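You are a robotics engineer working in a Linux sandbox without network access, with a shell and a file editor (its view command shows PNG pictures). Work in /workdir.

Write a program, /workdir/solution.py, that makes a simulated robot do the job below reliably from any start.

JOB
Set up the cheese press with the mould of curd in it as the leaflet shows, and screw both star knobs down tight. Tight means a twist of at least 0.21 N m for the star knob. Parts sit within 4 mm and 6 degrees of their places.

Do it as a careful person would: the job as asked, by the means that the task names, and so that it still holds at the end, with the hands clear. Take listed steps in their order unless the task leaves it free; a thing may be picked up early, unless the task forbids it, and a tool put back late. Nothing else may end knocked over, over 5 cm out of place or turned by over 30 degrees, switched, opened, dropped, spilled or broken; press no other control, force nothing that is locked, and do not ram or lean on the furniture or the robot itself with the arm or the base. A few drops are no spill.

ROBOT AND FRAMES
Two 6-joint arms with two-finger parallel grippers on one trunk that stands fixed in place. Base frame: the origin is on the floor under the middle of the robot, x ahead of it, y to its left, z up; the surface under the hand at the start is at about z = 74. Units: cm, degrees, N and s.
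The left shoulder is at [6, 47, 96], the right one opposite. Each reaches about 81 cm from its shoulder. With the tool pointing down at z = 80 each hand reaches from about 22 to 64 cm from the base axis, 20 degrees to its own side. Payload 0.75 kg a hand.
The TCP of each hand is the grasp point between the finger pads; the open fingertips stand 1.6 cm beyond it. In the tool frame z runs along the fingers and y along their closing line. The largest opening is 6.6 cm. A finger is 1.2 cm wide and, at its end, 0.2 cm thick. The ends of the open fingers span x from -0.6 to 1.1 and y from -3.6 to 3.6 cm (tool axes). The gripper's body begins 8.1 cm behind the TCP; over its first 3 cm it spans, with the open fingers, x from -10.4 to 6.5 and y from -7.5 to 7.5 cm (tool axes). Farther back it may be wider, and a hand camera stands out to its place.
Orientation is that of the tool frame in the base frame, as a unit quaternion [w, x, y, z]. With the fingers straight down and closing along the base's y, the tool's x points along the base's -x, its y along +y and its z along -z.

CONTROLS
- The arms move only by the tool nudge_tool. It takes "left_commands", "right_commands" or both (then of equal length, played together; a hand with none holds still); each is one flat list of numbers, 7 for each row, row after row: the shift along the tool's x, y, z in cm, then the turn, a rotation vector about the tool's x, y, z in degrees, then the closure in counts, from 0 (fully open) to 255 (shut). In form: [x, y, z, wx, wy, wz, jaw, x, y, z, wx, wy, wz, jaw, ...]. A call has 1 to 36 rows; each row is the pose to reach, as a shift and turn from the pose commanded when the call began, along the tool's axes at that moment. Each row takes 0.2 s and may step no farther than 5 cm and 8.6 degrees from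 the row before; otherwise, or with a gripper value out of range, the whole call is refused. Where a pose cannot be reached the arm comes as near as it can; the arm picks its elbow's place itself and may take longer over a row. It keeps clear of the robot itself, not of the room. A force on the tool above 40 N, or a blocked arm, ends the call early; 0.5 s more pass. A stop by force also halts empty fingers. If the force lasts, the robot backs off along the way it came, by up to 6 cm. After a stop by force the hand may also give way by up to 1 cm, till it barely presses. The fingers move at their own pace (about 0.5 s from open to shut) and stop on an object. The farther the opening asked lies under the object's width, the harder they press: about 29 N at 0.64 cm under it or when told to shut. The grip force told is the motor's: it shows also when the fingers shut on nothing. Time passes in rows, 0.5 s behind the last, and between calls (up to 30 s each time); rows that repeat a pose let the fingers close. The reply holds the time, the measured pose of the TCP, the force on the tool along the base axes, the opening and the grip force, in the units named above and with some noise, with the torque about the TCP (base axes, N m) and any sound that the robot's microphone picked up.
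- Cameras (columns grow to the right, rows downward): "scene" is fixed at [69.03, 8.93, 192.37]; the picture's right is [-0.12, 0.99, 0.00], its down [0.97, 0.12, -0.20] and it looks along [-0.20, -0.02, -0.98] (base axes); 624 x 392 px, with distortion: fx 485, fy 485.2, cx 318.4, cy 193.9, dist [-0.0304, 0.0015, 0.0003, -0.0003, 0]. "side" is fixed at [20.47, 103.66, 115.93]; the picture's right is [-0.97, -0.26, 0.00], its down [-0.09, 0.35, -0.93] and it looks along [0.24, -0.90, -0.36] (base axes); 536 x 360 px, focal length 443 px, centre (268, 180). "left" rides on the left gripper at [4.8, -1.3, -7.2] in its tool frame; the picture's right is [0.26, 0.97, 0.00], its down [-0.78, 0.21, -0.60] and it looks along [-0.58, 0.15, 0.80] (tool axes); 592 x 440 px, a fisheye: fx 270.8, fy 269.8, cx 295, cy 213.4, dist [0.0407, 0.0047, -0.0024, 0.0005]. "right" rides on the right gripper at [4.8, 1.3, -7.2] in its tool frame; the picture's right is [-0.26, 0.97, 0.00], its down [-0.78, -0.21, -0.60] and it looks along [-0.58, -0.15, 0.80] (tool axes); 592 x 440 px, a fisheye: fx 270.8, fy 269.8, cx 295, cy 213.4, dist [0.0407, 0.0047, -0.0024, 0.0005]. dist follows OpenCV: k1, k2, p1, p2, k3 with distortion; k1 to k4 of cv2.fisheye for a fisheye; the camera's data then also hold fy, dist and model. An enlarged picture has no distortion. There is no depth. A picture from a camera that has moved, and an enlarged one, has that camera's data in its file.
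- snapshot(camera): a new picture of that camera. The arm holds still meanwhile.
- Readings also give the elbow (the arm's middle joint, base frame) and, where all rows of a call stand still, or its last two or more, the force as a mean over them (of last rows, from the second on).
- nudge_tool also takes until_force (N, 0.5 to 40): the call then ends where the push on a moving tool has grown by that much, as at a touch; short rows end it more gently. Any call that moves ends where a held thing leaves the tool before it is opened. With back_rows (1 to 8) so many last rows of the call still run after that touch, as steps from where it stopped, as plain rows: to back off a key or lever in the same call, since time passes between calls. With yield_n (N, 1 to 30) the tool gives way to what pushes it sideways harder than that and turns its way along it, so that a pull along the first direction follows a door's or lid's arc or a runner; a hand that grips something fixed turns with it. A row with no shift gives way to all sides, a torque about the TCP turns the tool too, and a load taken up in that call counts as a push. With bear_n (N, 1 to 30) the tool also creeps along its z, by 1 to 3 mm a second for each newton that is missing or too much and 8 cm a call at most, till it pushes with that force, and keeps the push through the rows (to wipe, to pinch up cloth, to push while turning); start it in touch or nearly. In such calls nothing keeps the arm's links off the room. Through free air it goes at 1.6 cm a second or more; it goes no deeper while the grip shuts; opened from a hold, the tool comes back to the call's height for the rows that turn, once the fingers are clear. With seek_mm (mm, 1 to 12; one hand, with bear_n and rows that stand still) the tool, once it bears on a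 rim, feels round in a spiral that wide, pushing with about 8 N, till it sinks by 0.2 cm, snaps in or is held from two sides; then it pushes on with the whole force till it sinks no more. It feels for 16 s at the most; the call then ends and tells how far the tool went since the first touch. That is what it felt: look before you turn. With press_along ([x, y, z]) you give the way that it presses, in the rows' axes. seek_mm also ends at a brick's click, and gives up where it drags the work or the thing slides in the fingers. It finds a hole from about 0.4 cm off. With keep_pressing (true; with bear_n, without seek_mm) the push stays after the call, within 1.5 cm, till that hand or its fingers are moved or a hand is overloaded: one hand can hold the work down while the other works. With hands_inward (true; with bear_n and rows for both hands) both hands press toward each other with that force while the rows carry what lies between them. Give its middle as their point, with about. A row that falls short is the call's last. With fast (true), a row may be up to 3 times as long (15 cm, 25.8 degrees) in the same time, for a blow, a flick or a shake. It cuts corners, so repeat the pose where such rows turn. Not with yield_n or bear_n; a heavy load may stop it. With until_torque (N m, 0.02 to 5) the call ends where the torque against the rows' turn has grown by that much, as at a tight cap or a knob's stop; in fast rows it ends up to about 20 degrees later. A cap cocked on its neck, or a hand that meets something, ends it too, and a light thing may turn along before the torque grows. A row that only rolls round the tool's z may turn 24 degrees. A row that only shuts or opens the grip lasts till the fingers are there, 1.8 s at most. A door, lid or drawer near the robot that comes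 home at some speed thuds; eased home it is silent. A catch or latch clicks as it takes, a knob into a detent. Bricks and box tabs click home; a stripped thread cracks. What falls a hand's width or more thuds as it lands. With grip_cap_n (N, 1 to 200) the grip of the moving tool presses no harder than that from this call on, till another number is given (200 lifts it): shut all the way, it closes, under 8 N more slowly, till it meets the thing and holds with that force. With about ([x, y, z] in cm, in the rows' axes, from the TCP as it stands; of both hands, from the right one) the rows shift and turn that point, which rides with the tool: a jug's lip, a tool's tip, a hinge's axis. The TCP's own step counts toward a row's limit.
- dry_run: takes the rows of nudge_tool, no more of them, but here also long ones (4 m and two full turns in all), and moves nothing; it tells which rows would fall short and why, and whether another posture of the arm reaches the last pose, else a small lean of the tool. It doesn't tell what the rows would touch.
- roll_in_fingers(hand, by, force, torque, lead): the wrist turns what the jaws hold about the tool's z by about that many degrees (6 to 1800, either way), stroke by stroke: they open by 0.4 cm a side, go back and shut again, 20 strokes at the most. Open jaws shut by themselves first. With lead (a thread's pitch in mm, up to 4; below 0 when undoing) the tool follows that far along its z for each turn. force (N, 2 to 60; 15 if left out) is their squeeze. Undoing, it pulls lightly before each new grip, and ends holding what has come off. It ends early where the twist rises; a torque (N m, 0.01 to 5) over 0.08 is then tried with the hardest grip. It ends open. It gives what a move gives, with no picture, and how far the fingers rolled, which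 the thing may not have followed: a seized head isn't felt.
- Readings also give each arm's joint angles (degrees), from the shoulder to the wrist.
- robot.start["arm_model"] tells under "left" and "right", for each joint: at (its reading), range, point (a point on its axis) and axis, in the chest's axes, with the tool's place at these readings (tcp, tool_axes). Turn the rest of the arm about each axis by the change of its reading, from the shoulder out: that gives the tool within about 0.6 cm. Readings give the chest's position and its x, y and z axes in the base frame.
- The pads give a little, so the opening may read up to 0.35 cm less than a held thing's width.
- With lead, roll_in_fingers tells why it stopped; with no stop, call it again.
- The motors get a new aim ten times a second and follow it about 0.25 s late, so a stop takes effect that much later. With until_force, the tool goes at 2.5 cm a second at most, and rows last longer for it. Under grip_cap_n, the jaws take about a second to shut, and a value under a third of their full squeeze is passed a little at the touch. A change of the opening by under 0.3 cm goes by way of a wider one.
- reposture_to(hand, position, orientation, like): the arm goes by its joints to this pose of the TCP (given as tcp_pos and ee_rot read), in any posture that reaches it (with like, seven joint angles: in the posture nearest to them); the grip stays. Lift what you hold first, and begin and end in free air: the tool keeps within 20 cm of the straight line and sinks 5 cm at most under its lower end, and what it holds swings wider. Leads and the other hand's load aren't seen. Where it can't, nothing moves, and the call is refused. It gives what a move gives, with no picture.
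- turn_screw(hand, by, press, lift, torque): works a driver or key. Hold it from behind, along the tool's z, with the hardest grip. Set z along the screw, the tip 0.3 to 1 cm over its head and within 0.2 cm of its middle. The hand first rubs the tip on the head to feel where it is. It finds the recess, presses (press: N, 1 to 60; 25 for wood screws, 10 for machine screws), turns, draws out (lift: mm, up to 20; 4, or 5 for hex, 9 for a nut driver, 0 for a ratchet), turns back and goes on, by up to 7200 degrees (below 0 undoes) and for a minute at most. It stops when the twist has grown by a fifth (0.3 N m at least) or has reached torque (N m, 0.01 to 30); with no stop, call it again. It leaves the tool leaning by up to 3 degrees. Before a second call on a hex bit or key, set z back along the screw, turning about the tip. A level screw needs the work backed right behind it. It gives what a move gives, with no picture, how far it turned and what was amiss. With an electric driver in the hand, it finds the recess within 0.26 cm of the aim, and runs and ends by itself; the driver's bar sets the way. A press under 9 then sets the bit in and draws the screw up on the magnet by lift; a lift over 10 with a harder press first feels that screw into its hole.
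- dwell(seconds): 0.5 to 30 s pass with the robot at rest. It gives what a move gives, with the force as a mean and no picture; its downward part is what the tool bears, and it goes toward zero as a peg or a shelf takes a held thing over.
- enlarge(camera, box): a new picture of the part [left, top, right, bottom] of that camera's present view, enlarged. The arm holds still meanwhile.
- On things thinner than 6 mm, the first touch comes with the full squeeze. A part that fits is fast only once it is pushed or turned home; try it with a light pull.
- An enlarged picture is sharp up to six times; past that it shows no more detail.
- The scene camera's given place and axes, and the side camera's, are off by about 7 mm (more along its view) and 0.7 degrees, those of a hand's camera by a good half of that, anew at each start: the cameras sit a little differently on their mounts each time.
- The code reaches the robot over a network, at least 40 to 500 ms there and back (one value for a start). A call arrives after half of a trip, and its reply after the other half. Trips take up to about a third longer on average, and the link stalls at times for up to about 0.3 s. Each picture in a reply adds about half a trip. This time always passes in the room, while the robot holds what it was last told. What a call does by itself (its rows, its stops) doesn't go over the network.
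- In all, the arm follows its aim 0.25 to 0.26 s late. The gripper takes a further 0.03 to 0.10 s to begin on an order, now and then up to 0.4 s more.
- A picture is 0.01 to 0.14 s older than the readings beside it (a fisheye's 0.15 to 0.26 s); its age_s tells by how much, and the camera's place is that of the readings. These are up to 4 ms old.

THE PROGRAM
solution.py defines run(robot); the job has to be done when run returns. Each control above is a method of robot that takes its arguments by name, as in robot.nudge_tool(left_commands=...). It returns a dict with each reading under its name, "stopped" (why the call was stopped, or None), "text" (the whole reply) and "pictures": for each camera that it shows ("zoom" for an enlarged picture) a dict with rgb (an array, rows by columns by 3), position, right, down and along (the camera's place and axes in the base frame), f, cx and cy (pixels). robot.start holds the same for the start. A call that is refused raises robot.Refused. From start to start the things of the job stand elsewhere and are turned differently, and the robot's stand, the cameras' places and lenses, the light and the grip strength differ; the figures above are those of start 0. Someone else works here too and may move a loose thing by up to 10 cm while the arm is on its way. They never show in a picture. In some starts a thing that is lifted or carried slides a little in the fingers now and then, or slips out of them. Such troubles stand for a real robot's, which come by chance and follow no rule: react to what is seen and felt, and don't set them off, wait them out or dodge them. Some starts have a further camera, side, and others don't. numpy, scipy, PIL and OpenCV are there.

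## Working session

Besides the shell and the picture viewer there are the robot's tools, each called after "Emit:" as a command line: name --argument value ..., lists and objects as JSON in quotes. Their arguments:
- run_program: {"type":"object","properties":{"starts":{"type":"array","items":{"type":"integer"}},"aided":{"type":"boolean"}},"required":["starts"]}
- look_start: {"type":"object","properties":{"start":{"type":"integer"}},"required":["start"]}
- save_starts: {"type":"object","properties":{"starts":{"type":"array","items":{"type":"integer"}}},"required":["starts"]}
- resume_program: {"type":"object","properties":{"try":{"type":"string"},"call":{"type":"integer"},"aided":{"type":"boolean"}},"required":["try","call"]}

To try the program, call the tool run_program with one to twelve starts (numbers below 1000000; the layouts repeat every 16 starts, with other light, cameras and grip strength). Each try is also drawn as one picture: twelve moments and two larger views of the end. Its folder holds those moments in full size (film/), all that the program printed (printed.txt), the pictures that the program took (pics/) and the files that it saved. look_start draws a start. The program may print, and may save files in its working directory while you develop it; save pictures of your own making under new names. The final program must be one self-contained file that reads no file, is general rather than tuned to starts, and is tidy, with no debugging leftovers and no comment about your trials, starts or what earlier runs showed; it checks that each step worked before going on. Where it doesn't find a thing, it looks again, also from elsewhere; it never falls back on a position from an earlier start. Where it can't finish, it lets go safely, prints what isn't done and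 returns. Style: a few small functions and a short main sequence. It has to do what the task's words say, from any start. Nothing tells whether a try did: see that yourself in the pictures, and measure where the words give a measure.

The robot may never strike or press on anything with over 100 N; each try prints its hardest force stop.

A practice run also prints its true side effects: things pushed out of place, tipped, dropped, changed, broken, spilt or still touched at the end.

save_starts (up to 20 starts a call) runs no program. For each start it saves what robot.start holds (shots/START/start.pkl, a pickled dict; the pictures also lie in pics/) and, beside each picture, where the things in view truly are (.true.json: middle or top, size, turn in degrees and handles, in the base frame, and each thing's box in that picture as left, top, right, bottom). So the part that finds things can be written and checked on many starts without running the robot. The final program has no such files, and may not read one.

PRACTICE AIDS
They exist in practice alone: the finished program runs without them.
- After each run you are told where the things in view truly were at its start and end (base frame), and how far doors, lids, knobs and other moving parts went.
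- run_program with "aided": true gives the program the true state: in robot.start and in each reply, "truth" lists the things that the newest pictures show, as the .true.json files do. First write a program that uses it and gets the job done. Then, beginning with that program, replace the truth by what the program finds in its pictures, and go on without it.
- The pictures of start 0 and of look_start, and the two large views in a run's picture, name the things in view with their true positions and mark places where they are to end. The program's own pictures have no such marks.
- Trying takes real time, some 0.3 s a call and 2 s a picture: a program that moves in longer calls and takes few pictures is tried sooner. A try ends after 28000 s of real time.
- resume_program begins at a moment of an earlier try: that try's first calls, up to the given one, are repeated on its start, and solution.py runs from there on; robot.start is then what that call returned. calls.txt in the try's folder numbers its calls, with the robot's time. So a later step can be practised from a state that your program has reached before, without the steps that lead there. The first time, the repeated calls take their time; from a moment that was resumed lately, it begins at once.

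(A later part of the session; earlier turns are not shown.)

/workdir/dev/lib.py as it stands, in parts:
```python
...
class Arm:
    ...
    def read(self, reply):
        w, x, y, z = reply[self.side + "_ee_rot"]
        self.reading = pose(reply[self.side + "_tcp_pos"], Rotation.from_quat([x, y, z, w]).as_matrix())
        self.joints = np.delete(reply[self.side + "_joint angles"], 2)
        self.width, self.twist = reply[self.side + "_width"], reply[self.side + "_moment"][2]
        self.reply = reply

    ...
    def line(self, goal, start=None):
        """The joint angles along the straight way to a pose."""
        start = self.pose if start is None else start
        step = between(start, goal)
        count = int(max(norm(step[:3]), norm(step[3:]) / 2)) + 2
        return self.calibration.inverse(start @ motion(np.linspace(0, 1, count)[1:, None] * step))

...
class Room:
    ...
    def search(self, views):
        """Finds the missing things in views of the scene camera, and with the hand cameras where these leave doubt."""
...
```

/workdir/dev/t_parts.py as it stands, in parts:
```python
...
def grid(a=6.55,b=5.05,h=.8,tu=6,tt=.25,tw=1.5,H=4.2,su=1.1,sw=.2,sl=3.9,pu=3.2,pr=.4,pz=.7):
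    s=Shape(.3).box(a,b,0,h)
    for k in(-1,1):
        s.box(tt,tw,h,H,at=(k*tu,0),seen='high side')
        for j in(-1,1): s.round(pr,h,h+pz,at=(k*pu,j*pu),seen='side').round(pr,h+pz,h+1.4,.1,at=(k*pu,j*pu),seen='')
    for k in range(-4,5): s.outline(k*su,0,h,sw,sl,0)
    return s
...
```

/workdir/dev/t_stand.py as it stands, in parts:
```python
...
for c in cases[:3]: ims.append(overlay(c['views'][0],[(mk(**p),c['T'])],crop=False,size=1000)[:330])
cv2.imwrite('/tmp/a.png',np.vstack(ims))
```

```bash
cd /workdir; ls runs | tail -22; for d in runs/035* runs/036*; do echo == $d; grep -E "TWIRL|STACK|FINE" $d/log.txt | cut -c1-900; done
```

```text
031_start74
031_start79
032_start70
033_start70
034_start68
034_start69
034_start72
034_start75
034_start76
034_start77
034_start78
034_start80
034_start81
034_start82
034_start83
034_start84
035_start70
036_start70
037_start68
037_start69
037_start70
037_start83
== runs/035_start70
472 STACK start base[41.7,-7.6,85.2]/-18/0 pan[41.6,-7.5,78.3]/163/0 grid[41.7,-7.6,79.6]/163/0 moul[41.8,-7.5,81.9]/-29/0 foll[41.8,-7.5,85.3]/-52/0 bloc[41.8,-7.4,86.9]/-97/0 bar[41.8,-7.5,90.7]/-17/0 spri[51.3,-10.6,93.4]/-177/0 wash[51.3,-10.6,95.2]/-58/0 knob[51.2,-10.6,96.6]/74/0 knob[32.2,-4.6,96.6]/-152/0
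499 TWIRL far first asked 200 hand 104.86 true 105.0 tight True (-31.0, [51.2, -10.6, 96.6], 0) 10:0.05 18:0.06 28:0.06 37:0.08 46:0.08 | 55:0.08 66:0.12 76:0.17 86:0.18 95:0.33 105:0.50 |
500 STACK far first base[41.7,-7.6,85.2]/-18/0 pan[41.6,-7.5,78.3]/163/0 grid[41.7,-7.6,79.6]/163/0 moul[41.8,-7.5,81.9]/-29/0 foll[41.8,-7.5,85.3]/-52/0 bloc[41.8,-7.4,86.9]/-97/0 bar[41.8,-7.5,90.8]/-18/0 spri[51.3,-10.7,93.4]/-178/0 wash[51.3,-10.7,95.2]/-59/0 knob[51.2,-10.6,96.6]/-31/0 knob[32.2,-4.6,96.6]/-152/0
540 TWIRL near second asked 240 hand 239.72 true 240.0 tight False (-32.0, [32.2, -4.6, 96.5], 0) 10:0.05 20:0.04 30:0.08 40:0.03 50:0.10 60:0.07 69:0.05 80:0.09 90:0.06 100:0.04 110:0.10 119:0.09 | 129:0.07 139:0.06 149:0.06 159:0.07 169:0.06 180:0.05 189:0.10 199:0.11 209:0.04 219:0.08 229:0.05 240:0.02 |
541 STACK near second base[41.7,-7.6,85.2]/-18/0 pan[41.6,-7.5,78.3]/163/0 grid[41.7,-7.6,79.6]/163/0 moul[41.8,-7.5,81.9]/-29/0 foll[41.8,-7.5,85.3]/-52/0 bloc[41.8,-7.4,86.9]/-97/0 bar[41.8,-7.5,90.7]/-17/0 spri[51.3,-10.7,93.4]/-178/0 wash[32.1,-4.6,95.1]/-44/0 spri[32.1,-4.5,93.3]/81/0 wash[51.3,-10.7,95.2]/-58/0 knob[51.2,-10.6,96.6]/-31/0 knob[32.2,-4.6,96.5]/-32/0
587 TWIRL near on asked 720 hand 371.76 true 356.0 tight True (-28.0, [32.2, -4.5, 96.4], 0) 15:0.08 30:0.07 45:0.09 60:0.07 75:0.06 90:0.07 105:0.06 120:0.09 | 135:0.13 150:0.07 165:0.08 180:0.07 195:0.07 210:0.09 225:0.10 240:0.08 | 255:0.09 270:0.11 285:0.11 300:0.11 315:0.07 330:0.12 345:0.11 358:0.46 | 372:0.55 |
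588 STACK near on base[41.7,-7.6,85.2]/-18/0 pan[41.6,-7.5,78.3]/163/0 grid[41.7,-7.6,79.6]/163/0 moul[41.8,-7.6,81.9]/-29/0 foll[41.8,-7.5,85.3]/-52/0 bloc[41.9,-7.5,86.9]/-97/0 bar[41.8,-7.6,90.7]/-17/1 wash[32.1,-4.6,95.0]/-47/0 spri[32.1,-4.5,93.2]/80/0 knob[51.2,-10.6,96.6]/-31/0 knob[32.2,-4.5,96.4]/-28/0
611 TWIRL near undo asked -50 hand 49.99 true -49.0 tight False (21.0, [32.2, -4.5, 96.4], 0) 5:-0.10 10:-0.07 15:-0.06 20:-0.07 25:-0.06 30:-0.08 35:-0.09 40:-0.05 45:-0.05 50:-0.09 |
643 TWIRL near back asked -621.48 hand 621.19 true -619.0 tight False (-80.0, [32.2, -4.5, 96.6], 0) 70:-0.10 | 190:-0.07 | 310:-0.08 | 430:-0.05 | 550:-0.05 | 621:-0.07 |
644 STACK near back base[41.7,-7.6,85.2]/-18/0 pan[41.6,-7.5,78.3]/163/0 grid[41.7,-7.6,79.6]/163/0 moul[41.8,-7.5,81.9]/-29/0 foll[41.8,-7.4,85.3]/-52/0 bar[41.8,-7.5,90.8]/-18/0 spri[51.3,-10.6,93.4]/-178/0 wash[32.2,-4.5,95.2]/-46/0 spri[32.2,-4.4,93.4]/80/0 wash[51.3,-10.7,95.2]/-59/0 knob[51.2,-10.6,96.6]/-31/0 knob[32.2,-4.5,96.6]/-80/0
660 TWIRL far with near free asked 60 hand 8.54 true 5.0 tight True (-36.0, [51.2, -10.6, 96.6], 0) 9:0.56 |
661 STACK far free base[41.7,-7.6,85.2]/-18/0 pan[41.6,-7.5,78.3]/163/0 grid[41.7,-7.6,79.6]/163/0 moul[41.8,-7.5,81.9]/-29/0 foll[41.8,-7.4,85.3]/-52/0 bloc[41.9,-7.4,86.9]/-97/0 bar[41.8,-7.5,90.8]/-18/0 spri[51.3,-10.6,93.4]/-178/0 wash[51.3,-10.7,95.2]/-59/0 knob[51.2,-10.6,96.6]/-36/0 knob[32.2,-4.5,96.6]/-80/0
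709 TWIRL near again asked 300 hand 299.81 true 299.0 tight False (-19.0, [32.2, -4.5, 96.5], 0) 10:0.07 20:0.08 30:0.09 41:0.10 51:0.07 62:0.10 72:0.07 | 82:0.08 92:0.04 102:0.07 112:0.10 122:0.05 132:0.05 142:0.10 152:0.08 162:0.03 172:0.09 182:0.07 192:0.08 | 201:0.09 211:0.05 221:0.07 231:0.08 241:0.07 251:0.06 261:0.09 270:0.09 280:0.05 290:0.07 300:0.07 |
710 STACK end base[41.7,-7.6,85.2]/-18/0 pan[41.6,-7.5,78.3]/163/0 grid[41.7,-7.6,79.6]/163/0 moul[41.8,-7.5,81.9]/-29/0 foll[41.8,-7.4,85.3]/-52/0 bloc[41.9,-7.4,86.9]/-97/0 bar[41.8,-7.5,90.7]/-18/0 wash[32.1,-4.5,95.1]/-49/0 spri[32.2,-4.4,93.3]/80/0 knob[51.2,-10.6,96.6]/-36/0 knob[32.2,-4.5,96.5]/-19/0
== runs/036_start70
497 TWIRL near quick asked 480 hand 479.63 true 480.0 tight False (88.0, [32.2, -4.6, 96.4], 0) 119:0.06 | 240:0.08 | 360:0.06 | 480:0.09 |
541 TWIRL near on asked 480 hand 457.95 true 427.0 tight True (21.0, [32.2, -4.5, 96.3], 0) 20:0.04 40:0.04 60:0.10 80:0.09 100:0.06 120:0.08 | 140:0.05 160:0.07 180:0.06 200:0.05 220:0.10 240:0.09 | 260:0.08 280:0.09 300:0.06 320:0.08 340:0.11 360:0.11 | 379:0.08 400:0.12 420:0.07 439:0.34 458:0.60 |
542 STACK near H base[41.7,-7.6,85.2]/-18/0 pan[41.7,-7.5,78.3]/163/0 grid[41.8,-7.6,79.6]/163/0 moul[41.8,-7.6,81.8]/-28/0 bar[41.8,-7.6,90.6]/-17/1 spri[51.3,-10.7,93.4]/-177/1 wash[32.1,-4.6,94.9]/-48/0 spri[32.1,-4.5,93.0]/77/0 wash[51.3,-10.7,95.2]/-57/0 knob[51.2,-10.6,96.6]/73/0 knob[32.2,-4.5,96.3]/21/0
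554 FINE tighten 0.3:0.14 0.4:0.32 0.7:0.56 F [3.6, 3.7, 13.0]
574 FINE undo 0.1:0.38 0.2:0.23 0.1:0.06 -0.1:-0.11 -0.8:-0.05 -1.5:-0.07 -2.0:-0.06 -2.7:-0.06 -3.3:-0.07 -4.1:-0.03 -4.8:-0.06 -5.4:-0.06 -6.3:-0.09 -7.0:-0.10 -7.5:-0.04 -8.2:-0.08 -8.9:-0.11 -9.7:-0.10 -10.5:-0.10 -10.9:-0.14 F [-5.4, -6.4, 0.5]
595 FINE tighten again -0.1:0.01 0.1:0.06 0.5:0.07 1.7:0.10 2.2:0.10 2.8:0.07 3.3:0.10 4.2:0.10 4.7:0.07 5.7:0.08 6.0:0.09 7.1:0.10 7.5:0.13 8.4:0.13 8.7:0.12 9.7:0.11 10.4:0.14 11.0:0.14 11.2:0.36 11.2:0.48 11.6:0.55 F [2.8, 3.4, 12.7]
597 FINE truth (21.0, [32.2, -4.5, 96.3], 0)
608 FINE undo after regrip 0.1:0.31 0.1:0.21 0.1:0.12 0.1:0.01 -0.2:-0.07 -0.9:-0.07 -1.7:-0.11 -2.1:-0.11 -2.9:-0.05 -3.2:-0.06 F [1.7, 3.4, 7.6]
613 FINE tighten third 0.3:0.08 1.8:0.07 3.1:0.09 3.3:0.38 4.6:0.52 F [3.2, 2.4, 13.5]
615 FINE truth (21.0, [32.2, -4.5, 96.3], 0)
660 TWIRL far with near at H asked 200 hand 199.81 true 198.0 tight False (-125.0, [51.2, -10.6, 96.6], 0) 9:0.17 18:0.15 28:0.12 37:0.18 45:0.17 | 55:0.12 65:0.14 75:0.18 85:0.17 96:0.20 105:0.21 | 115:0.18 125:0.17 135:0.16 145:0.15 155:0.15 165:0.18 | 173:0.16 182:0.14 191:0.14 200:0.19 |
661 STACK far base[41.7,-7.6,85.2]/-18/0 pan[41.7,-7.5,78.3]/163/0 grid[41.8,-7.7,79.5]/163/0 moul[41.9,-7.6,81.8]/-29/0 foll[41.9,-7.6,85.2]/-52/1 bloc[41.9,-7.5,86.8]/-97/1 bar[41.7,-7.6,90.6]/-18/1 spri[51.2,-10.8,93.3]/-178/0 wash[51.2,-10.7,95.2]/-59/0 knob[51.2,-10.6,96.6]/-125/0 knob[32.2,-4.5,96.3]/22/0
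712 TWIRL near free asked -1080 hand 1079.97 true -1075.0 tight False (17.0, [32.2, -4.5, 96.7], 0) 69:-0.24 | 189:-0.18 | 310:-0.11 | 430:-0.06 | 550:-0.08 | 670:-0.07 | 790:-0.06 | 910:-0.05 | 1030:-0.03 | 1080:-0.08 |
713 STACK near free base[41.7,-7.6,85.2]/-18/0 pan[41.7,-7.5,78.3]/163/0 grid[41.8,-7.6,79.6]/163/0 moul[41.9,-7.6,81.9]/-29/0 foll[41.9,-7.5,85.3]/-52/0 bloc[42.0,-7.5,86.9]/-97/0 bar[41.8,-7.6,90.7]/-18/0 spri[51.3,-10.7,93.3]/-178/0 wash[32.2,-4.5,95.1]/-47/0 spri[32.2,-4.4,93.3]/77/0 wash[51.3,-10.7,95.1]/-59/0 knob[51.2,-10.6,96.6]/-124/0 knob[32.2,-4.5,96.7]/17/0
749 TWIRL far undo asked -120 hand 119.78 true -121.0 tight False (-3.0, [51.2, -10.6, 96.6], 0) 9:-0.01 17:-0.03 26:-0.10 35:-0.08 | 45:-0.04 55:-0.06 65:-0.02 75:-0.02 85:-0.05 95:-0.09 | 107:-0.09 120:-0.04 |
796 TWIRL far redo asked 240 hand 239.85 true 240.0 tight False (117.0, [51.2, -10.6, 96.5], 0) 10:0.06 20:0.08 30:0.07 | 40:0.07 50:0.05 60:0.07 69:0.04 80:0.11 90:0.10 | 100:0.06 110:0.03 119:0.03 129:0.03 139:0.06 149:0.07 | 159:0.05 169:0.05 179:0.07 189:0.08 199:0.04 209:0.08 | 219:0.06 230:0.03 240:0.09 |
797 STACK far redo base[41.7,-7.6,85.2]/-18/0 pan[41.7,-7.5,78.3]/163/0 grid[41.8,-7.6,79.6]/163/0 moul[41.9,-7.6,81.9]/-29/0 foll[41.9,-7.5,85.3]/-52/0 bloc[42.0,-7.5,86.9]/-97/0 bar[41.8,-7.6,90.7]/-18/0 spri[51.3,-10.7,93.3]/-178/0 wash[51.3,-10.7,95.1]/-59/0 knob[51.2,-10.6,96.5]/117/0 knob[32.2,-4.5,96.7]/17/0
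```

```bash
cd /workdir; for d in runs/037*; do echo == $d; ls $d; grep -E "TWIRL|STACK|FINE|PULL" $d/log.txt | cut -c1-700; done
```

```text
== runs/037_start68
calls.txt
film
film.png
log.pkl
log.txt
pics
printed.txt
solution.py
 77 PULL 98.27 -0.01 [11.2, 12.6, -7.9]
145 TWIRL down asked 1560 hand 1559.97 true 1560.0 tight False (-17.0, [30.9, -9.8, 96.6], 0) 75:0.07 | 195:0.06 | 315:0.03 | 435:0.06 | 555:0.03 | 675:0.06 | 795:0.07 | 915:0.01 | 1035:0.05 | 1155:0.05 | 1275:0.05 | 1395:0.04 | 1515:0.06 | 1560:0.03 |
174 TWIRL cross asked 240 hand 239.78 true 241.0 tight False (102.0, [30.9, -9.8, 96.6], 0) 19:0.04 37:0.03 56:0.03 74:0.04 | 94:0.04 114:0.05 134:0.05 154:0.07 175:0.03 195:0.03 | 217:0.07 240:0.07 |
195 TWIRL beyond asked 840 hand 312.72 true 295.0 tight True (167.0, [30.9, -9.8, 96.5], 0) 74:0.07 | 194:0.04 | 313:0.45 |
210 TWIRL undo asked -20 hand 19.69 true -18.0 tight False (-175.0, [30.9, -9.8, 96.5], 0) 4:-0.35 9:-0.35 14:-0.24 20:-0.17 |
== runs/037_start69
calls.txt
film
film.png
log.pkl
log.txt
pics
printed.txt
solution.py
 59 PULL 98.64 0.07 [7.7, 9.5, -8.9]
127 TWIRL down asked 1560 hand 1565.43 true 1570.0 tight False (14.0, [34.3, -13.9, 96.6], 0) 115:0.05 | 236:0.03 | 356:0.10 | 476:0.05 | 595:0.05 | 715:0.09 | 835:0.09 | 955:0.09 | 1075:0.06 | 1195:0.09 | 1315:0.03 | 1435:0.07 | 1556:0.03 | 1565:0.02 |
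156 TWIRL cross asked 240 hand 240.01 true 240.0 tight False (134.0, [34.3, -13.9, 96.6], 0) 21:0.05 42:0.07 63:0.05 85:-0.02 106:0.03 | 126:0.05 145:0.04 165:0.04 186:0.06 206:0.05 225:0.06 | 240:0.07 |
176 TWIRL beyond asked 840 hand 343.8 true 287.0 tight True (-153.0, [34.3, -13.9, 96.5], 0) 106:0.08 | 226:0.02 | 344:0.63 |
191 TWIRL undo asked -20 hand 19.53 true -19.0 tight False (-134.0, [34.3, -13.9, 96.5], 0) 4:-0.35 9:-0.34 14:-0.25 20:-0.17 |
== runs/037_start70
calls.txt
film
film.png
log.pkl
log.txt
pics
printed.txt
solution.py
 33 TWIRL gentle catch
148 TWIRL down asked 1560 hand 1559.74 true 1560.0 tight False (-65.0, [32.2, -4.6, 96.6], 0) 88:0.02 | 207:0.05 | 328:0.06 | 447:0.03 | 568:0.04 | 688:0.03 | 808:0.04 | 928:0.04 | 1048:0.05 | 1168:0.03 | 1288:0.05 | 1408:0.04 | 1528:0.03 | 1560:0.04 |
177 TWIRL cross asked 240 hand 240.02 true 240.0 tight False (55.0, [32.2, -4.6, 96.6], 0) 22:0.06 44:0.04 65:0.08 87:0.07 | 107:0.05 127:0.03 147:0.05 167:0.05 187:0.08 207:0.11 | 224:0.06 240:0.04 |
197 TWIRL beyond asked 840 hand 324.8 true 296.0 tight True (119.0, [32.2, -4.6, 96.5], 0) 87:0.06 | 207:0.07 | 325:0.58 |
214 TWIRL undo asked -20 hand 19.38 true -19.0 tight False (138.0, [32.2, -4.6, 96.5], 0) 4:-0.35 9:-0.24 14:-0.21 19:-0.17 |
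== runs/037_start83
calls.txt
film
film.png
log.pkl
log.txt
pics
printed.txt
solution.py
 58 PULL 98.59 0.04 [7.3, 9.7, -15.1]
126 TWIRL down asked 1560 hand 1559.69 true 1566.0 tight False (124.0, [31.2, -13.7, 96.6], 0) 102:0.07 | 222:0.08 | 342:0.06 | 462:0.00 | 582:0.10 | 702:0.11 | 822:0.05 | 942:0.04 | 1062:0.06 | 1182:0.10 | 1302:0.07 | 1422:0.09 | 1542:0.05 | 1560:0.06 |
155 TWIRL cross asked 240 hand 239.82 true 240.0 tight False (-116.0, [31.2, -13.7, 96.6], 0) 19:0.09 38:0.05 57:0.05 76:0.07 95:0.02 | 115:0.07 135:0.05 156:0.01 176:0.08 196:0.07 216:0.07 | 240:0.04 |
175 TWIRL beyond asked 840 hand 334.44 true 290.0 tight True (-46.0, [31.2, -13.7, 96.5], 0) 96:0.03 | 216:0.05 | 334:0.39 |
190 TWIRL undo asked -20 hand 19.63 true -19.0 tight False (-27.0, [31.2, -13.8, 96.5], 0) 4:-0.31 9:-0.28 14:-0.20 20:-0.18 |
```

```bash
cd /workdir; cat dev/t_knob.py; python3 dev/t_knob.py 034 2>&1 | cut -c1-260 | head -70; cat dev/rec.py
```

```text
import re,sys,glob,numpy as np
for d in sys.argv[1:]:
    try: L=open(d+'/log.txt').read().splitlines()
    except: continue
    passes=[]; cur=None; new=True
    for l in L:
        if 'fit star knob' in l: new=True
        m=re.search(r'(\d+) STROKE (\w+) (\S+) (\d+) (\S+) (\S+) (\S+) (\S+) (\S+)',l)
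        if m:
            if new: cur=dict(side=m[2][0],lean=float(m[3]),sw=m[4],z0=float(m[6]),turn=0,tw=[],w=[]); passes.append(cur); new=False
            cur['turn']+=float(m[5]); cur['tw'].append(float(m[8])); cur['w'].append(float(m[7])); cur['el']=m[9]
        m=re.search(r'FIRM (\w+) (\w+) \S+ (\S+)',l)
        if m and m[1]=='True': cur['moved']=float(m[3])
    print(d)
    for k in (0,1):
        P=passes[k::2]
        if P: print('   %s lean %2.0f el %s base %.2f w %.2f |'%(P[-1]['side'],P[-1]['lean'],P[-1]['el'],np.median(P[0]['tw']),np.median(P[0]['w'])),' '.join('%.2f:%d%s'%(p['z0'],p['turn'],'(%.0f)'%p['moved'] if 'moved' in p else '*' if p['tw'][-1]>.45 else '') for p in P),'| sum %d'%sum(p['turn'] for p in P))
import pickle, time, traceback
np.set_printoptions(precision=2,suppress=True,linewidth=200)
LOG=[]; OUT=open('log.txt','w'); CALLS=[0]
def note(*a):
    if a[0]=='STEP': return checkpoint(a[2],a[1])
    print('%3d'%CALLS[0],*[round(float(x),2) if isinstance(x,(float,np.floating)) else x for x in a],file=OUT,flush=True)
class Rec:
    def __init__(s,robot): s.r=robot; s.start=robot.start; s.Refused=robot.Refused; s.keep('start',{},robot.start)
    def keep(s,n,k,r):
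        d={a:b for a,b in r.items() if a not in('pictures','arm_model')}
        d['pictures']={c:{a:b for a,b in p.items() if a!='rgb'} for c,p in r.get('pictures',{}).items()}
        LOG.append((n,k,d))
    def __getattr__(s,n):
        def f(**k):
            t=time.time(); r=getattr(s.r,n)(**k); CALLS[0]+=1; r['wall']=time.time()-t; s.keep(n,k,r)
            if r.get('stopped'): note('STOPPED',n,r['stopped'])
            for l in r.get('text','').splitlines():
                if 'sound' in l or 'short' in l or 'heard' in l: note('TEXT',l[:200])
            return r
        return f
def spy(owner,name,after):
    f=owner[name] if isinstance(owner,dict) else getattr(owner,name)
    def g(*a,**k):
        r=f(*a,**k); after(r,*a,**k); return r
    owner.__setitem__(name,g) if isinstance(owner,dict) else setattr(owner,name,g)
SHAPES={id(k.shape):n for n,k in KINDS.items()}; FITS=[]
def _fit(r,s,bodies,spread,frame,views,others=()):
    n=SHAPES.get(id(bodies[0][0]),'fingers')
    if len(views)<6 or n=='base':
        note('  fit',n,'match',s.match,'n',s.count,'moved',between(frame,s.change@frame),'sd',np.sqrt(np.diag(s.covariance)))
        FITS.append((CALLS[0],n,bodies[0][1],s.pose,[v.pose for v in views]))
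spy(Fit,'__init__',_fit)
_add=Calibration.add
def add(s,j,T,noise):
    m=between(s.forward(j),T); _add(s,j,T,noise); note('  calib miss',m,'left',between(s.forward(j),T),'noise',noise[[0,3]])
Calibration.add=add
spy(TableMap,'locate',lambda r,s,v,rough: r is None and note('  locate failed',rough))
spy(Arm,'settle',lambda r,s,goal,point=np.eye(4),*a,**k: note('  settled',s.miss(goal,point)))
spy(Arm,'move',lambda r,s,goal,*a,**k: note('  moved',s.miss(goal,s.load.grip if s.load else np.eye(4)),'F',s.reply[s.side+'_contact_force']))
spy(Arm,'open_to',lambda r,s,w: note('  jaw',w,'->',s.width))
spy(Survey,'find',lambda r,s,k,*a: r[0]<1.75 and note('  find',k.name,r[0],r[1] and r[1].pose[:3,3]))
spy(Room,'search',lambda r,s,*a: note('survey',' '.join('%s(%.1f,%.1f,%.1f,%.0f)'%(t.name.split()[-1][:4],*t.pose[:3,3],heading(t.pose)) for t in s.things)))
spy(globals(),'plan_move',lambda p,*a: note('PLAN',p.thing.name,p.thing.pose[:3,3],p.arm.side,'lean',180-slant(p.grip),'cost',p.cost,'grip',p.grip[:3,3],'to',p.seat.pose[:3,3]))
spy(globals(),'lower',lambda r,arm,seat: note('LOWER',r,(arm.pose@arm.load.grip-seat.pose)[:3,3],'elbow',arm.joints[2],'F',arm.reply[arm.side+'_contact_force'][2]))
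spy(globals(),'put',lambda r,room,arm,seat,*a: (note('PUT',sum(t.seated for t in room.things)),tell(seat)))
class Pk(pickle.Pickler):
    def persistent_id(s,o):
        if isinstance(o,Rec): return ('robot',0)
        if isinstance(o,TableMap): return ('map',0)
        if isinstance(o,Kind): return ('kind',o.name)
        if isinstance(o,Shape): return ('shape',SHAPES[id(o)])
        if isinstance(o,type) and globals().get(o.__name__) is o and o.__module__==Room.__module__: return ('class',o.__name__)
def checkpoint(room,tag='',**more):
    room.scene.rgb=None
    for a in room.arms: a.reply={k:v for k,v in a.reply.items() if k!='pictures'}
    Pk(open('state%d.pkl'%CALLS[0],'wb')).dump((room,more)); note('CHECKPOINT',CALLS[0],tag)
    if not hasattr(room.map,'saved'): room.map.saved=1; np.save('map.npy',np.float16(room.map.grain))
def restore(robot,folder,call):
    m=TableMap.__new__(TableMap); m.grain=np.float32(np.load(f'/workdir/runs/{folder}/map.npy'))
    class U(pickle.Unpickler):
        def persistent_load(s,p): return robot if p[0]=='robot' else m if p[0]=='map' else KINDS[p[1]] if p[0]=='kind' else KINDS[p[1]].shape if p[0]=='shape' else globals()[p[1]]
    CALLS[0]=call; return U(open(f'/workdir/runs/{folder}/state{call}.pkl','rb')).load()[0]
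main=run
def run(robot):
    robot=Rec(robot)
    try: main(robot)
    except Exception: note(traceback.format_exc()); print(traceback.format_exc()[-300:])
    finally: pickle.dump((LOG,FITS),open('log.pkl','wb')); note('cpu',time.process_time(),'sim',max(r.get('time',0) for _,_,r in LOG))
def truths(): return next((r['truth'] for _,_,r in LOG[::-1] if 'truth' in r),[])
def tell(seat):
    T=[t for t in truths() if norm(np.subtract(t['centre'],seat.pose[:3,3])*[1,1,.3])<3.5]
    if T: note('TRUTH',[(t['name'].split()[-1],t['centre'],t['yaw'],t['tilt']) for t in T])
```

```bash
cd /workdir; python3 dev/t_knob.py runs/034_* 2>&1 | cut -c1-200; python3 dev/t_knob.py runs/031_* 2>&1 | cut -c1-200
```

```text
runs/034_start68
   r lean  0 el 80.5 base 0.07 w 3.17 | 22.15:1648 21.58:358 21.46:246(-11) 21.39:17(0) 21.41:18(0) | sum 2290
   r lean 25 el 54.1 base 0.08 w 3.15 | 22.10:1587 21.52:349 21.38:186(-17) 21.34:17(0) 21.33:17(0) | sum 2159
runs/034_start69
   r lean 35 el 69.1 base 0.12 w 3.14 | 22.10:1629 21.50:347 21.44:237(-2) 21.34:18(0) 21.33:9(0) | sum 2243
   r lean  0 el 81.5 base 0.06 w 3.15 | 22.17:1630 21.62:349 21.50:167(-17) 21.43:8(0) 21.49:8(0) | sum 2164
runs/034_start72
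   l lean 15 el 55.6 base 0.07 w 3.08 | 22.03:1618 21.48:347 21.35:217(-21) 21.32:8(-0) 21.34:8(-0) | sum 2201
   r lean  0 el 55.4 base 0.06 w 3.15 | 22.06:1662 21.49:358 21.32:126(3) 21.32:7(0) 21.41:7(0) | sum 2162
runs/034_start75
   l lean 35 el 63.8 base 0.11 w 3.12 | 22.18:1628 21.55:347 21.41:255(-3) 21.31:9(-0) | sum 2241
   l lean  0 el 81.6 base 0.06 w 3.15 | 22.18:1673 21.63:307 21.48:116(-6) 21.52:8(0) | sum 2106
runs/034_start76
   r lean  0 el 88.9 base 0.06 w 3.15 | 22.12:1635 21.58:358 21.48:245(-2) 21.41:8(0) 21.39:8(-0) | sum 2257
   r lean 20 el 58.7 base 0.07 w 3.09 | 22.10:1634 21.47:347 21.35:167(-16) 21.36:8(-0) 21.37:7(-0) | sum 2166
runs/034_start77
   r lean  0 el 64.1 base 0.04 w 3.13 | 22.19:1678 21.56:349 21.44:176(-11) 21.35:8(0) 21.40:8(-0) | sum 2221
   r lean 50 el 66.6 base 0.13 w 3.13 | 22.05:1618 21.55:341 21.35:169(-16) 21.33:9(-0) 21.31:9(0) | sum 2148
runs/034_start78
   l lean 20 el 66.6 base 0.08 w 3.13 | 22.14:1621 21.58:349 21.47:255(-0) 21.35:8(-0) 21.39:18(-0) | sum 2253
   r lean 45 el 61.8 base 0.09 w 3.12 | 22.09:1608 21.62:348 21.55:169(-16) 21.54:18(0) 21.58:19(-0) | sum 2163
runs/034_start80
   r lean 45 el 69.4 base 0.11 w 3.14 | 22.02:1611 21.53:349 21.35:208(24) 21.36:19(-0) 21.34:9(-0) | sum 2198
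   l lean 10 el 56.7 base 0.08 w 3.14 | 22.06:1659 21.50:317 21.39:167(-16) 21.33:17(-0) 21.31:8(0) | sum 2170
runs/034_start81
   r lean 40 el 70.9 base 0.08 w 3.16 | 22.08:1611 21.52:349 21.42:359 21.29:248(15) 21.16:19(0) 21.24:19(0) 21.22:18(-0) | sum 2625
   r lean  0 el 68.3 base 0.08 w 3.17 | 22.20:1671 21.62:47(29) 21.59:18(1) 21.64:147(4) 21.62:467(30) 21.48:18(-0) 21.47:18(-0) | sum 2388
runs/034_start82
   r lean 20 el 67.9 base 0.08 w 3.16 | 22.12:1622 21.56:351 21.40:288(-27) 21.34:18(0) 21.33:18(0) | sum 2298
   l lean 50 el 59.5 base 0.12 w 3.09 | 22.01:1592 21.48:338 21.31:178(-17) 21.31:19(-0) 21.26:18(0) | sum 2148
runs/034_start83
   r lean 25 el 60.5 base 0.08 w 3.08 | 22.09:1616 21.60:87(12) 21.56:18(2) 21.50:27(3) 21.51:28(2) | sum 1779
   r lean  0 el 87.8 base 0.03 w 3.15 | 22.23:1661 21.65:478 21.47:265(8) 21.39:17(-0) 21.39:17(-0) | sum 2441
runs/034_start84
   r lean 25 el 66.2 base 0.07 w 3.14 | 22.11:1590 21.57:100(-21) 21.59:18(4) 21.52:16(2) 21.52:8(1) | sum 1733
   r lean  0 el 80.0 base 0.06 w 3.15 | 22.22:1649 21.62:479 21.45:197(15) 21.38:17(-0) 21.39:17(0) | sum 2360
runs/031_start59
   l lean  0 el 80.5 base 0.04 w 3.12 | 22.08:1658 21.51:315 21.44:284(26) 21.34:20(0) 21.35:19(0) | sum 2298
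   l lean 35 el 60.5 base 0.12 w 3.12 | 22.11:1628 21.51:345 21.33:180(-16) 21.38:18(-0) 21.34:16(0) | sum 2188
runs/031_start61
   r lean  0 el 63.3 base 0.06 w 3.14 | 22.10:1633 21.60:348 21.51:358 21.35:98(21) 21.30:17(0) 21.33:6(-0) | sum 2462
   r lean 55 el 71.9 base 0.14 w 3.09 | 22.09:1619 21.46:66(3) 21.42:22(3) 21.46:21(2) 21.42:16(-0) 21.46:51(5) | sum 1797
runs/031_start64
   r lean 45 el 65.3 base 0.12 w 3.14 | 22.09:1613 21.60:350 21.34:294(9) 21.32:22(0) 21.29:176(-0) | sum 2458
   l lean 20 el 71.8 base 0.09 w 3.17 | 22.08:1659 21.51:359 21.38:180(-16) 21.35:17(-0) 21.29:17(0) | sum 2234
runs/031_start65
   r lean 40 el 64.9 base 0.09 w 3.13 | 22.13:1611 21.59:345 21.48:245(-14) 21.35:20(-0) 21.30:78(-0) | sum 2301
   r lean  0 el 69.0 base 0.07 w 3.16 | 22.11:1672 21.51:356 21.39:183(-16) 21.35:79(0) 21.38:21(-0) | sum 2313
runs/031_start66
   r lean 20 el 65.5 base 0.08 w 3.12 | 22.07:1620 21.48:345 21.37:306(-15) 21.30:5(0) 21.28:4(0) | sum 2282
   l lean 45 el 59.8 base 0.12 w 3.13 | 21.97:1592 21.48:346 21.34:180(-17) 21.35:16(-0) 21.32:3(-0) | sum 2138
runs/031_start67
   r lean  0 el 87.1 base 0.07 w 3.17 | 22.12:1663 21.57:354 21.43:181(-16) 21.39:18(-0) 21.39:14(0) | sum 2231
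   r lean 25 el 62.5 base 0.08 w 3.09 | 22.22:1617 21.68:460 21.48:115(-19) 21.35:8(0) 21.28:17(0) | sum 2219
runs/031_start68
   r lean  0 el 80.8 base 0.05 w 3.16 | 22.15:1647 21.58:359 21.48:358 21.33:100(19) 21.30:22(0) 21.32:19(0) 21.35:17(0) 21.35:79(-0) | sum 2605
   r lean 25 el 60.2 base 0.09 w 3.14 | 22.11:1589 21.53:116(-22) 21.48:20(1) 21.52:305 21.49:358 21.37:335(17) 21.36:20(-0) 21.40:25(0) | sum 2771
runs/031_start70
   r lean 20 el 61.2 base 0.07 w 3.15 | 22.11:1646 21.52:328 21.47:297(-4) 21.34:52(0) 21.30:4(-0) 21.53:2(0) 21.51:17(1) | sum 2349
   r lean  0 el 62.0 base 0.09 w 3.13 | 22.11:1585 21.55:116(-20) 21.58:4(1) 21.57:304 21.35:14(-0) 21.33:1(-0) | sum 2027
runs/031_start71
   r lean  0 el 71.6 base 0.06 w 3.15 | 22.17:1624 21.66:354 21.57:200(1) 21.49:19(0) 21.48:16(0) | sum 2216
   l lean 45 el 67.1 base 0.11 w 3.12 | 22.21:1594 21.55:466 21.38:158(21) 21.33:16(-0) 21.38:18(0) | sum 2255
runs/031_start73
   l lean  0 el 57.7 base 0.07 w 3.12 | 22.14:1626 21.60:373 21.45:183(3) 21.38:4(0) | sum 2187
   r lean  5 el 60.9 base 0.06 w 3.13 | 22.12:1671 21.55:351 21.41:127(1) 21.38:19(0) | sum 2169
runs/031_start74
   l lean 25 el 66.1 base 0.08 w 3.13 | 22.06:1598 21.50:344 21.35:356 21.29:109(0) 21.29:18(-0) | sum 2427
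   r lean 10 el 56.7 base 0.07 w 3.17 | 22.04:1657 21.51:353 21.37:181(-17) 21.34:78(-0) 21.36:197(-0) | sum 2468
runs/031_start79
   l lean 25 el 58.0 base 0.10 w 3.14 | 22.10:1620 21.51:347 21.40:242(-17) 21.29:6(-0) 21.28:15(-0) | sum 2232
   l lean  0 el 81.7 base 0.07 w 3.16 | 22.16:1651 21.49:356 21.33:103(-24) 21.38:3(0) 21.42:4(0) | sum 2118
```

```bash
cd /workdir; cat > dev/t_curve.py <<'E'
import re,sys,numpy as np
import matplotlib; matplotlib.use('Agg'); import matplotlib.pyplot as plt
D=sys.argv[1:]; fig,ax=plt.subplots(len(D),1,figsize=(14,1.9*len(D)),sharex=True)
for a,d in zip(ax,D):
    L=open(d+'/log.txt').read().splitlines(); k=0; tot=[0,0]; P=[]; n=0
    for l in L:
        m=re.search(r'PROBE (\S+) (\S+)',l)
        if m: P.append((float(m[1]),float(m[2])))
        m=re.search(r'STROKE (\w+) (\S+) (\d+) (\S+)',l)
        if m:
            tot[k]+=float(m[4])
            if P: a.plot([tot[k]+P[-1][0]-s for s,_ in P],[t for _,t in P],'.-',color='rb'[k],lw=.6,ms=3)
            P=[]
        if 'FIRM' in l: k=1-k
    a.set_title(d,fontsize=8,pad=1); a.set_ylim(0,.6); a.grid(); a.set_xlim(1200,2700)
plt.tight_layout(); plt.savefig('/tmp/a.png',dpi=80)
E
python3 dev/t_curve.py runs/034_start{68,76,72,75,81,83,84} && echo ok; grep -n "washer\|spring\|knob" src/c_parts.py | head -20
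```

```text
29:def knob_shape():
40:def spring_shape():
84:BASE, GRID, KNOB, SPRING, BAR, BOARD = base_shape(), grid_shape(), knob_shape(), spring_shape(), bar_shape(), board_shape()
141:    Kind("star knob", KNOB, 60, (-1.08, -0.23, 0.35), (1.5, 1.5, 1.5, 2.1),
143:    Kind("washer", WASHER, 0, (-0.45, -0.09, -0.8), (1.4, 1.4, 1.4, 0.5),
145:    Kind("spring", SPRING, 0, (0.0, -0.27, 0.35), (0.8, 0.8, 0.8, 1.7),
147:FALLEN_TILTS = {"pressing block": [90], "star knob": [57], "washer": [25, 50]}Traceback (most recent call last):
  File "/workdir/dev/t_curve.py", line 2, in <module>
    import matplotlib; matplotlib.use('Agg'); import matplotlib.pyplot as plt
    ^^^^^^^^^^^^^^^^^
ModuleNotFoundError: No module named 'matplotlib'
```

```bash
cd /workdir; cat > dev/t_curve.py <<'E'
import re,sys,numpy as np,cv2
D=sys.argv[1:]; H=150; im=np.full((H*len(D),1400,3),255,np.uint8)
for i,d in enumerate(D):
    L=open(d+'/log.txt').read().splitlines(); k=0; tot=[0,0]; P=[]
    xy=lambda a,t:(int((a-1300)),int(H*(i+1)-5-t*230))
    for a in range(1300,2700,100): cv2.line(im,xy(a,0),xy(a,.6),(220,220,220)); cv2.putText(im,str(a),xy(a,.55),0,.35,(0,0,0))
    for t in np.arange(0,.61,.1): cv2.line(im,xy(1300,t),xy(2700,t),(220,220,220))
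    cv2.putText(im,d[5:],xy(1310,.45),0,.5,(0,0,0))
    for l in L:
        m=re.search(r'PROBE (\S+) (\S+)',l)
        if m: P.append((float(m[1]),float(m[2])))
        m=re.search(r'STROKE (\w+) (\S+) (\d+) (\S+)',l)
        if m:
            tot[k]+=float(m[4])
            if P: cv2.polylines(im,[np.int32([xy(tot[k]+P[-1][0]-s,t) for s,t in P])],False,[(0,0,255),(255,0,0)][k],1,cv2.LINE_AA)
            P=[]
        if 'FIRM' in l: k=1-k
cv2.imwrite('/tmp/a.png',im)
E
python3 dev/t_curve.py runs/034_start{68,76,72,75,81,83,84} && echo ok; sed -n 25,60p src/c_parts.py; grep -n "WASHER =" -A3 src/c_parts.py
```

```text
ok
        shape.outline(1.1 * k, 0, 0.7, 0.195, 4.0, 0)
    return shape


def knob_shape():
    shape = Shape(0.12).round(0.9, 0, 1.1, seen="low side").round(1.44, 1.1, 2.1, seen="")
    angle = np.radians(np.arange(0, 361, 5))
    rim = (1.6 + 0.142 * np.cos(6 * angle))[:, None] * np.c_[np.cos(angle), np.sin(angle)]
    for z in (1.1, 2.1):
        shape.wire(np.c_[rim, 0 * angle + z])
    for lobe in rim[:-1:12]:
        shape.round(0.45, 1.1, 2.1, at=lobe * (1 - 0.45 / 1.742), seen="")
    return shape


def spring_shape():
    shape = Shape(0.15, detail=0.035).round(0.75, 0.15, 3.1, wall=0.18, seen="side")
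    angle = np.radians(np.arange(0, 361, 10))
    for z in (0.2, 3.07):
        shape.wire(np.c_[0.655 * np.cos(angle), 0.655 * np.sin(angle), 0 * angle + z], 0.095)
    return shape


def bar_shape():
    shape = Shape(0.3).box(12, 2.01, 0, 1.97)
    shape.spacing = 0.08
    return shape.ring(0.48, 1.97, (ROD_SPAN, 0)).ring(0.48, 1.97, (-ROD_SPAN, 0))


def board_shape():
    shape = Shape(0.4).box(5.5, 8, 0, 0.8)
    for k in SIDES:
        shape.round(0.9, 0.8, 1.8, at=(2.5 * k, -0.5), seen="side")
        shape.round(0.36, 0.8, 2.4, at=(2.5 * k, -5.5), seen="side high")
    return shape

89:WASHER = Shape(0.12).round(1.4, 0.04, 0.45, seen="low side").round(1.4, 0.45, 0.5, 1.36, seen="high").ring(0.57, 0.5)
90-LEAFLET = Shape(1.0).taper((9.6, 0, 0, 9.6, 21, 0), (13.6, 0, 26.5, 0.2, 21, 0), seen="low side")
91-STAND = Shape(2.0).box(8.6, 61, 0, 10, at=(8.6, 0))
92-SPINS = np.arange(0, 360, 15)
```

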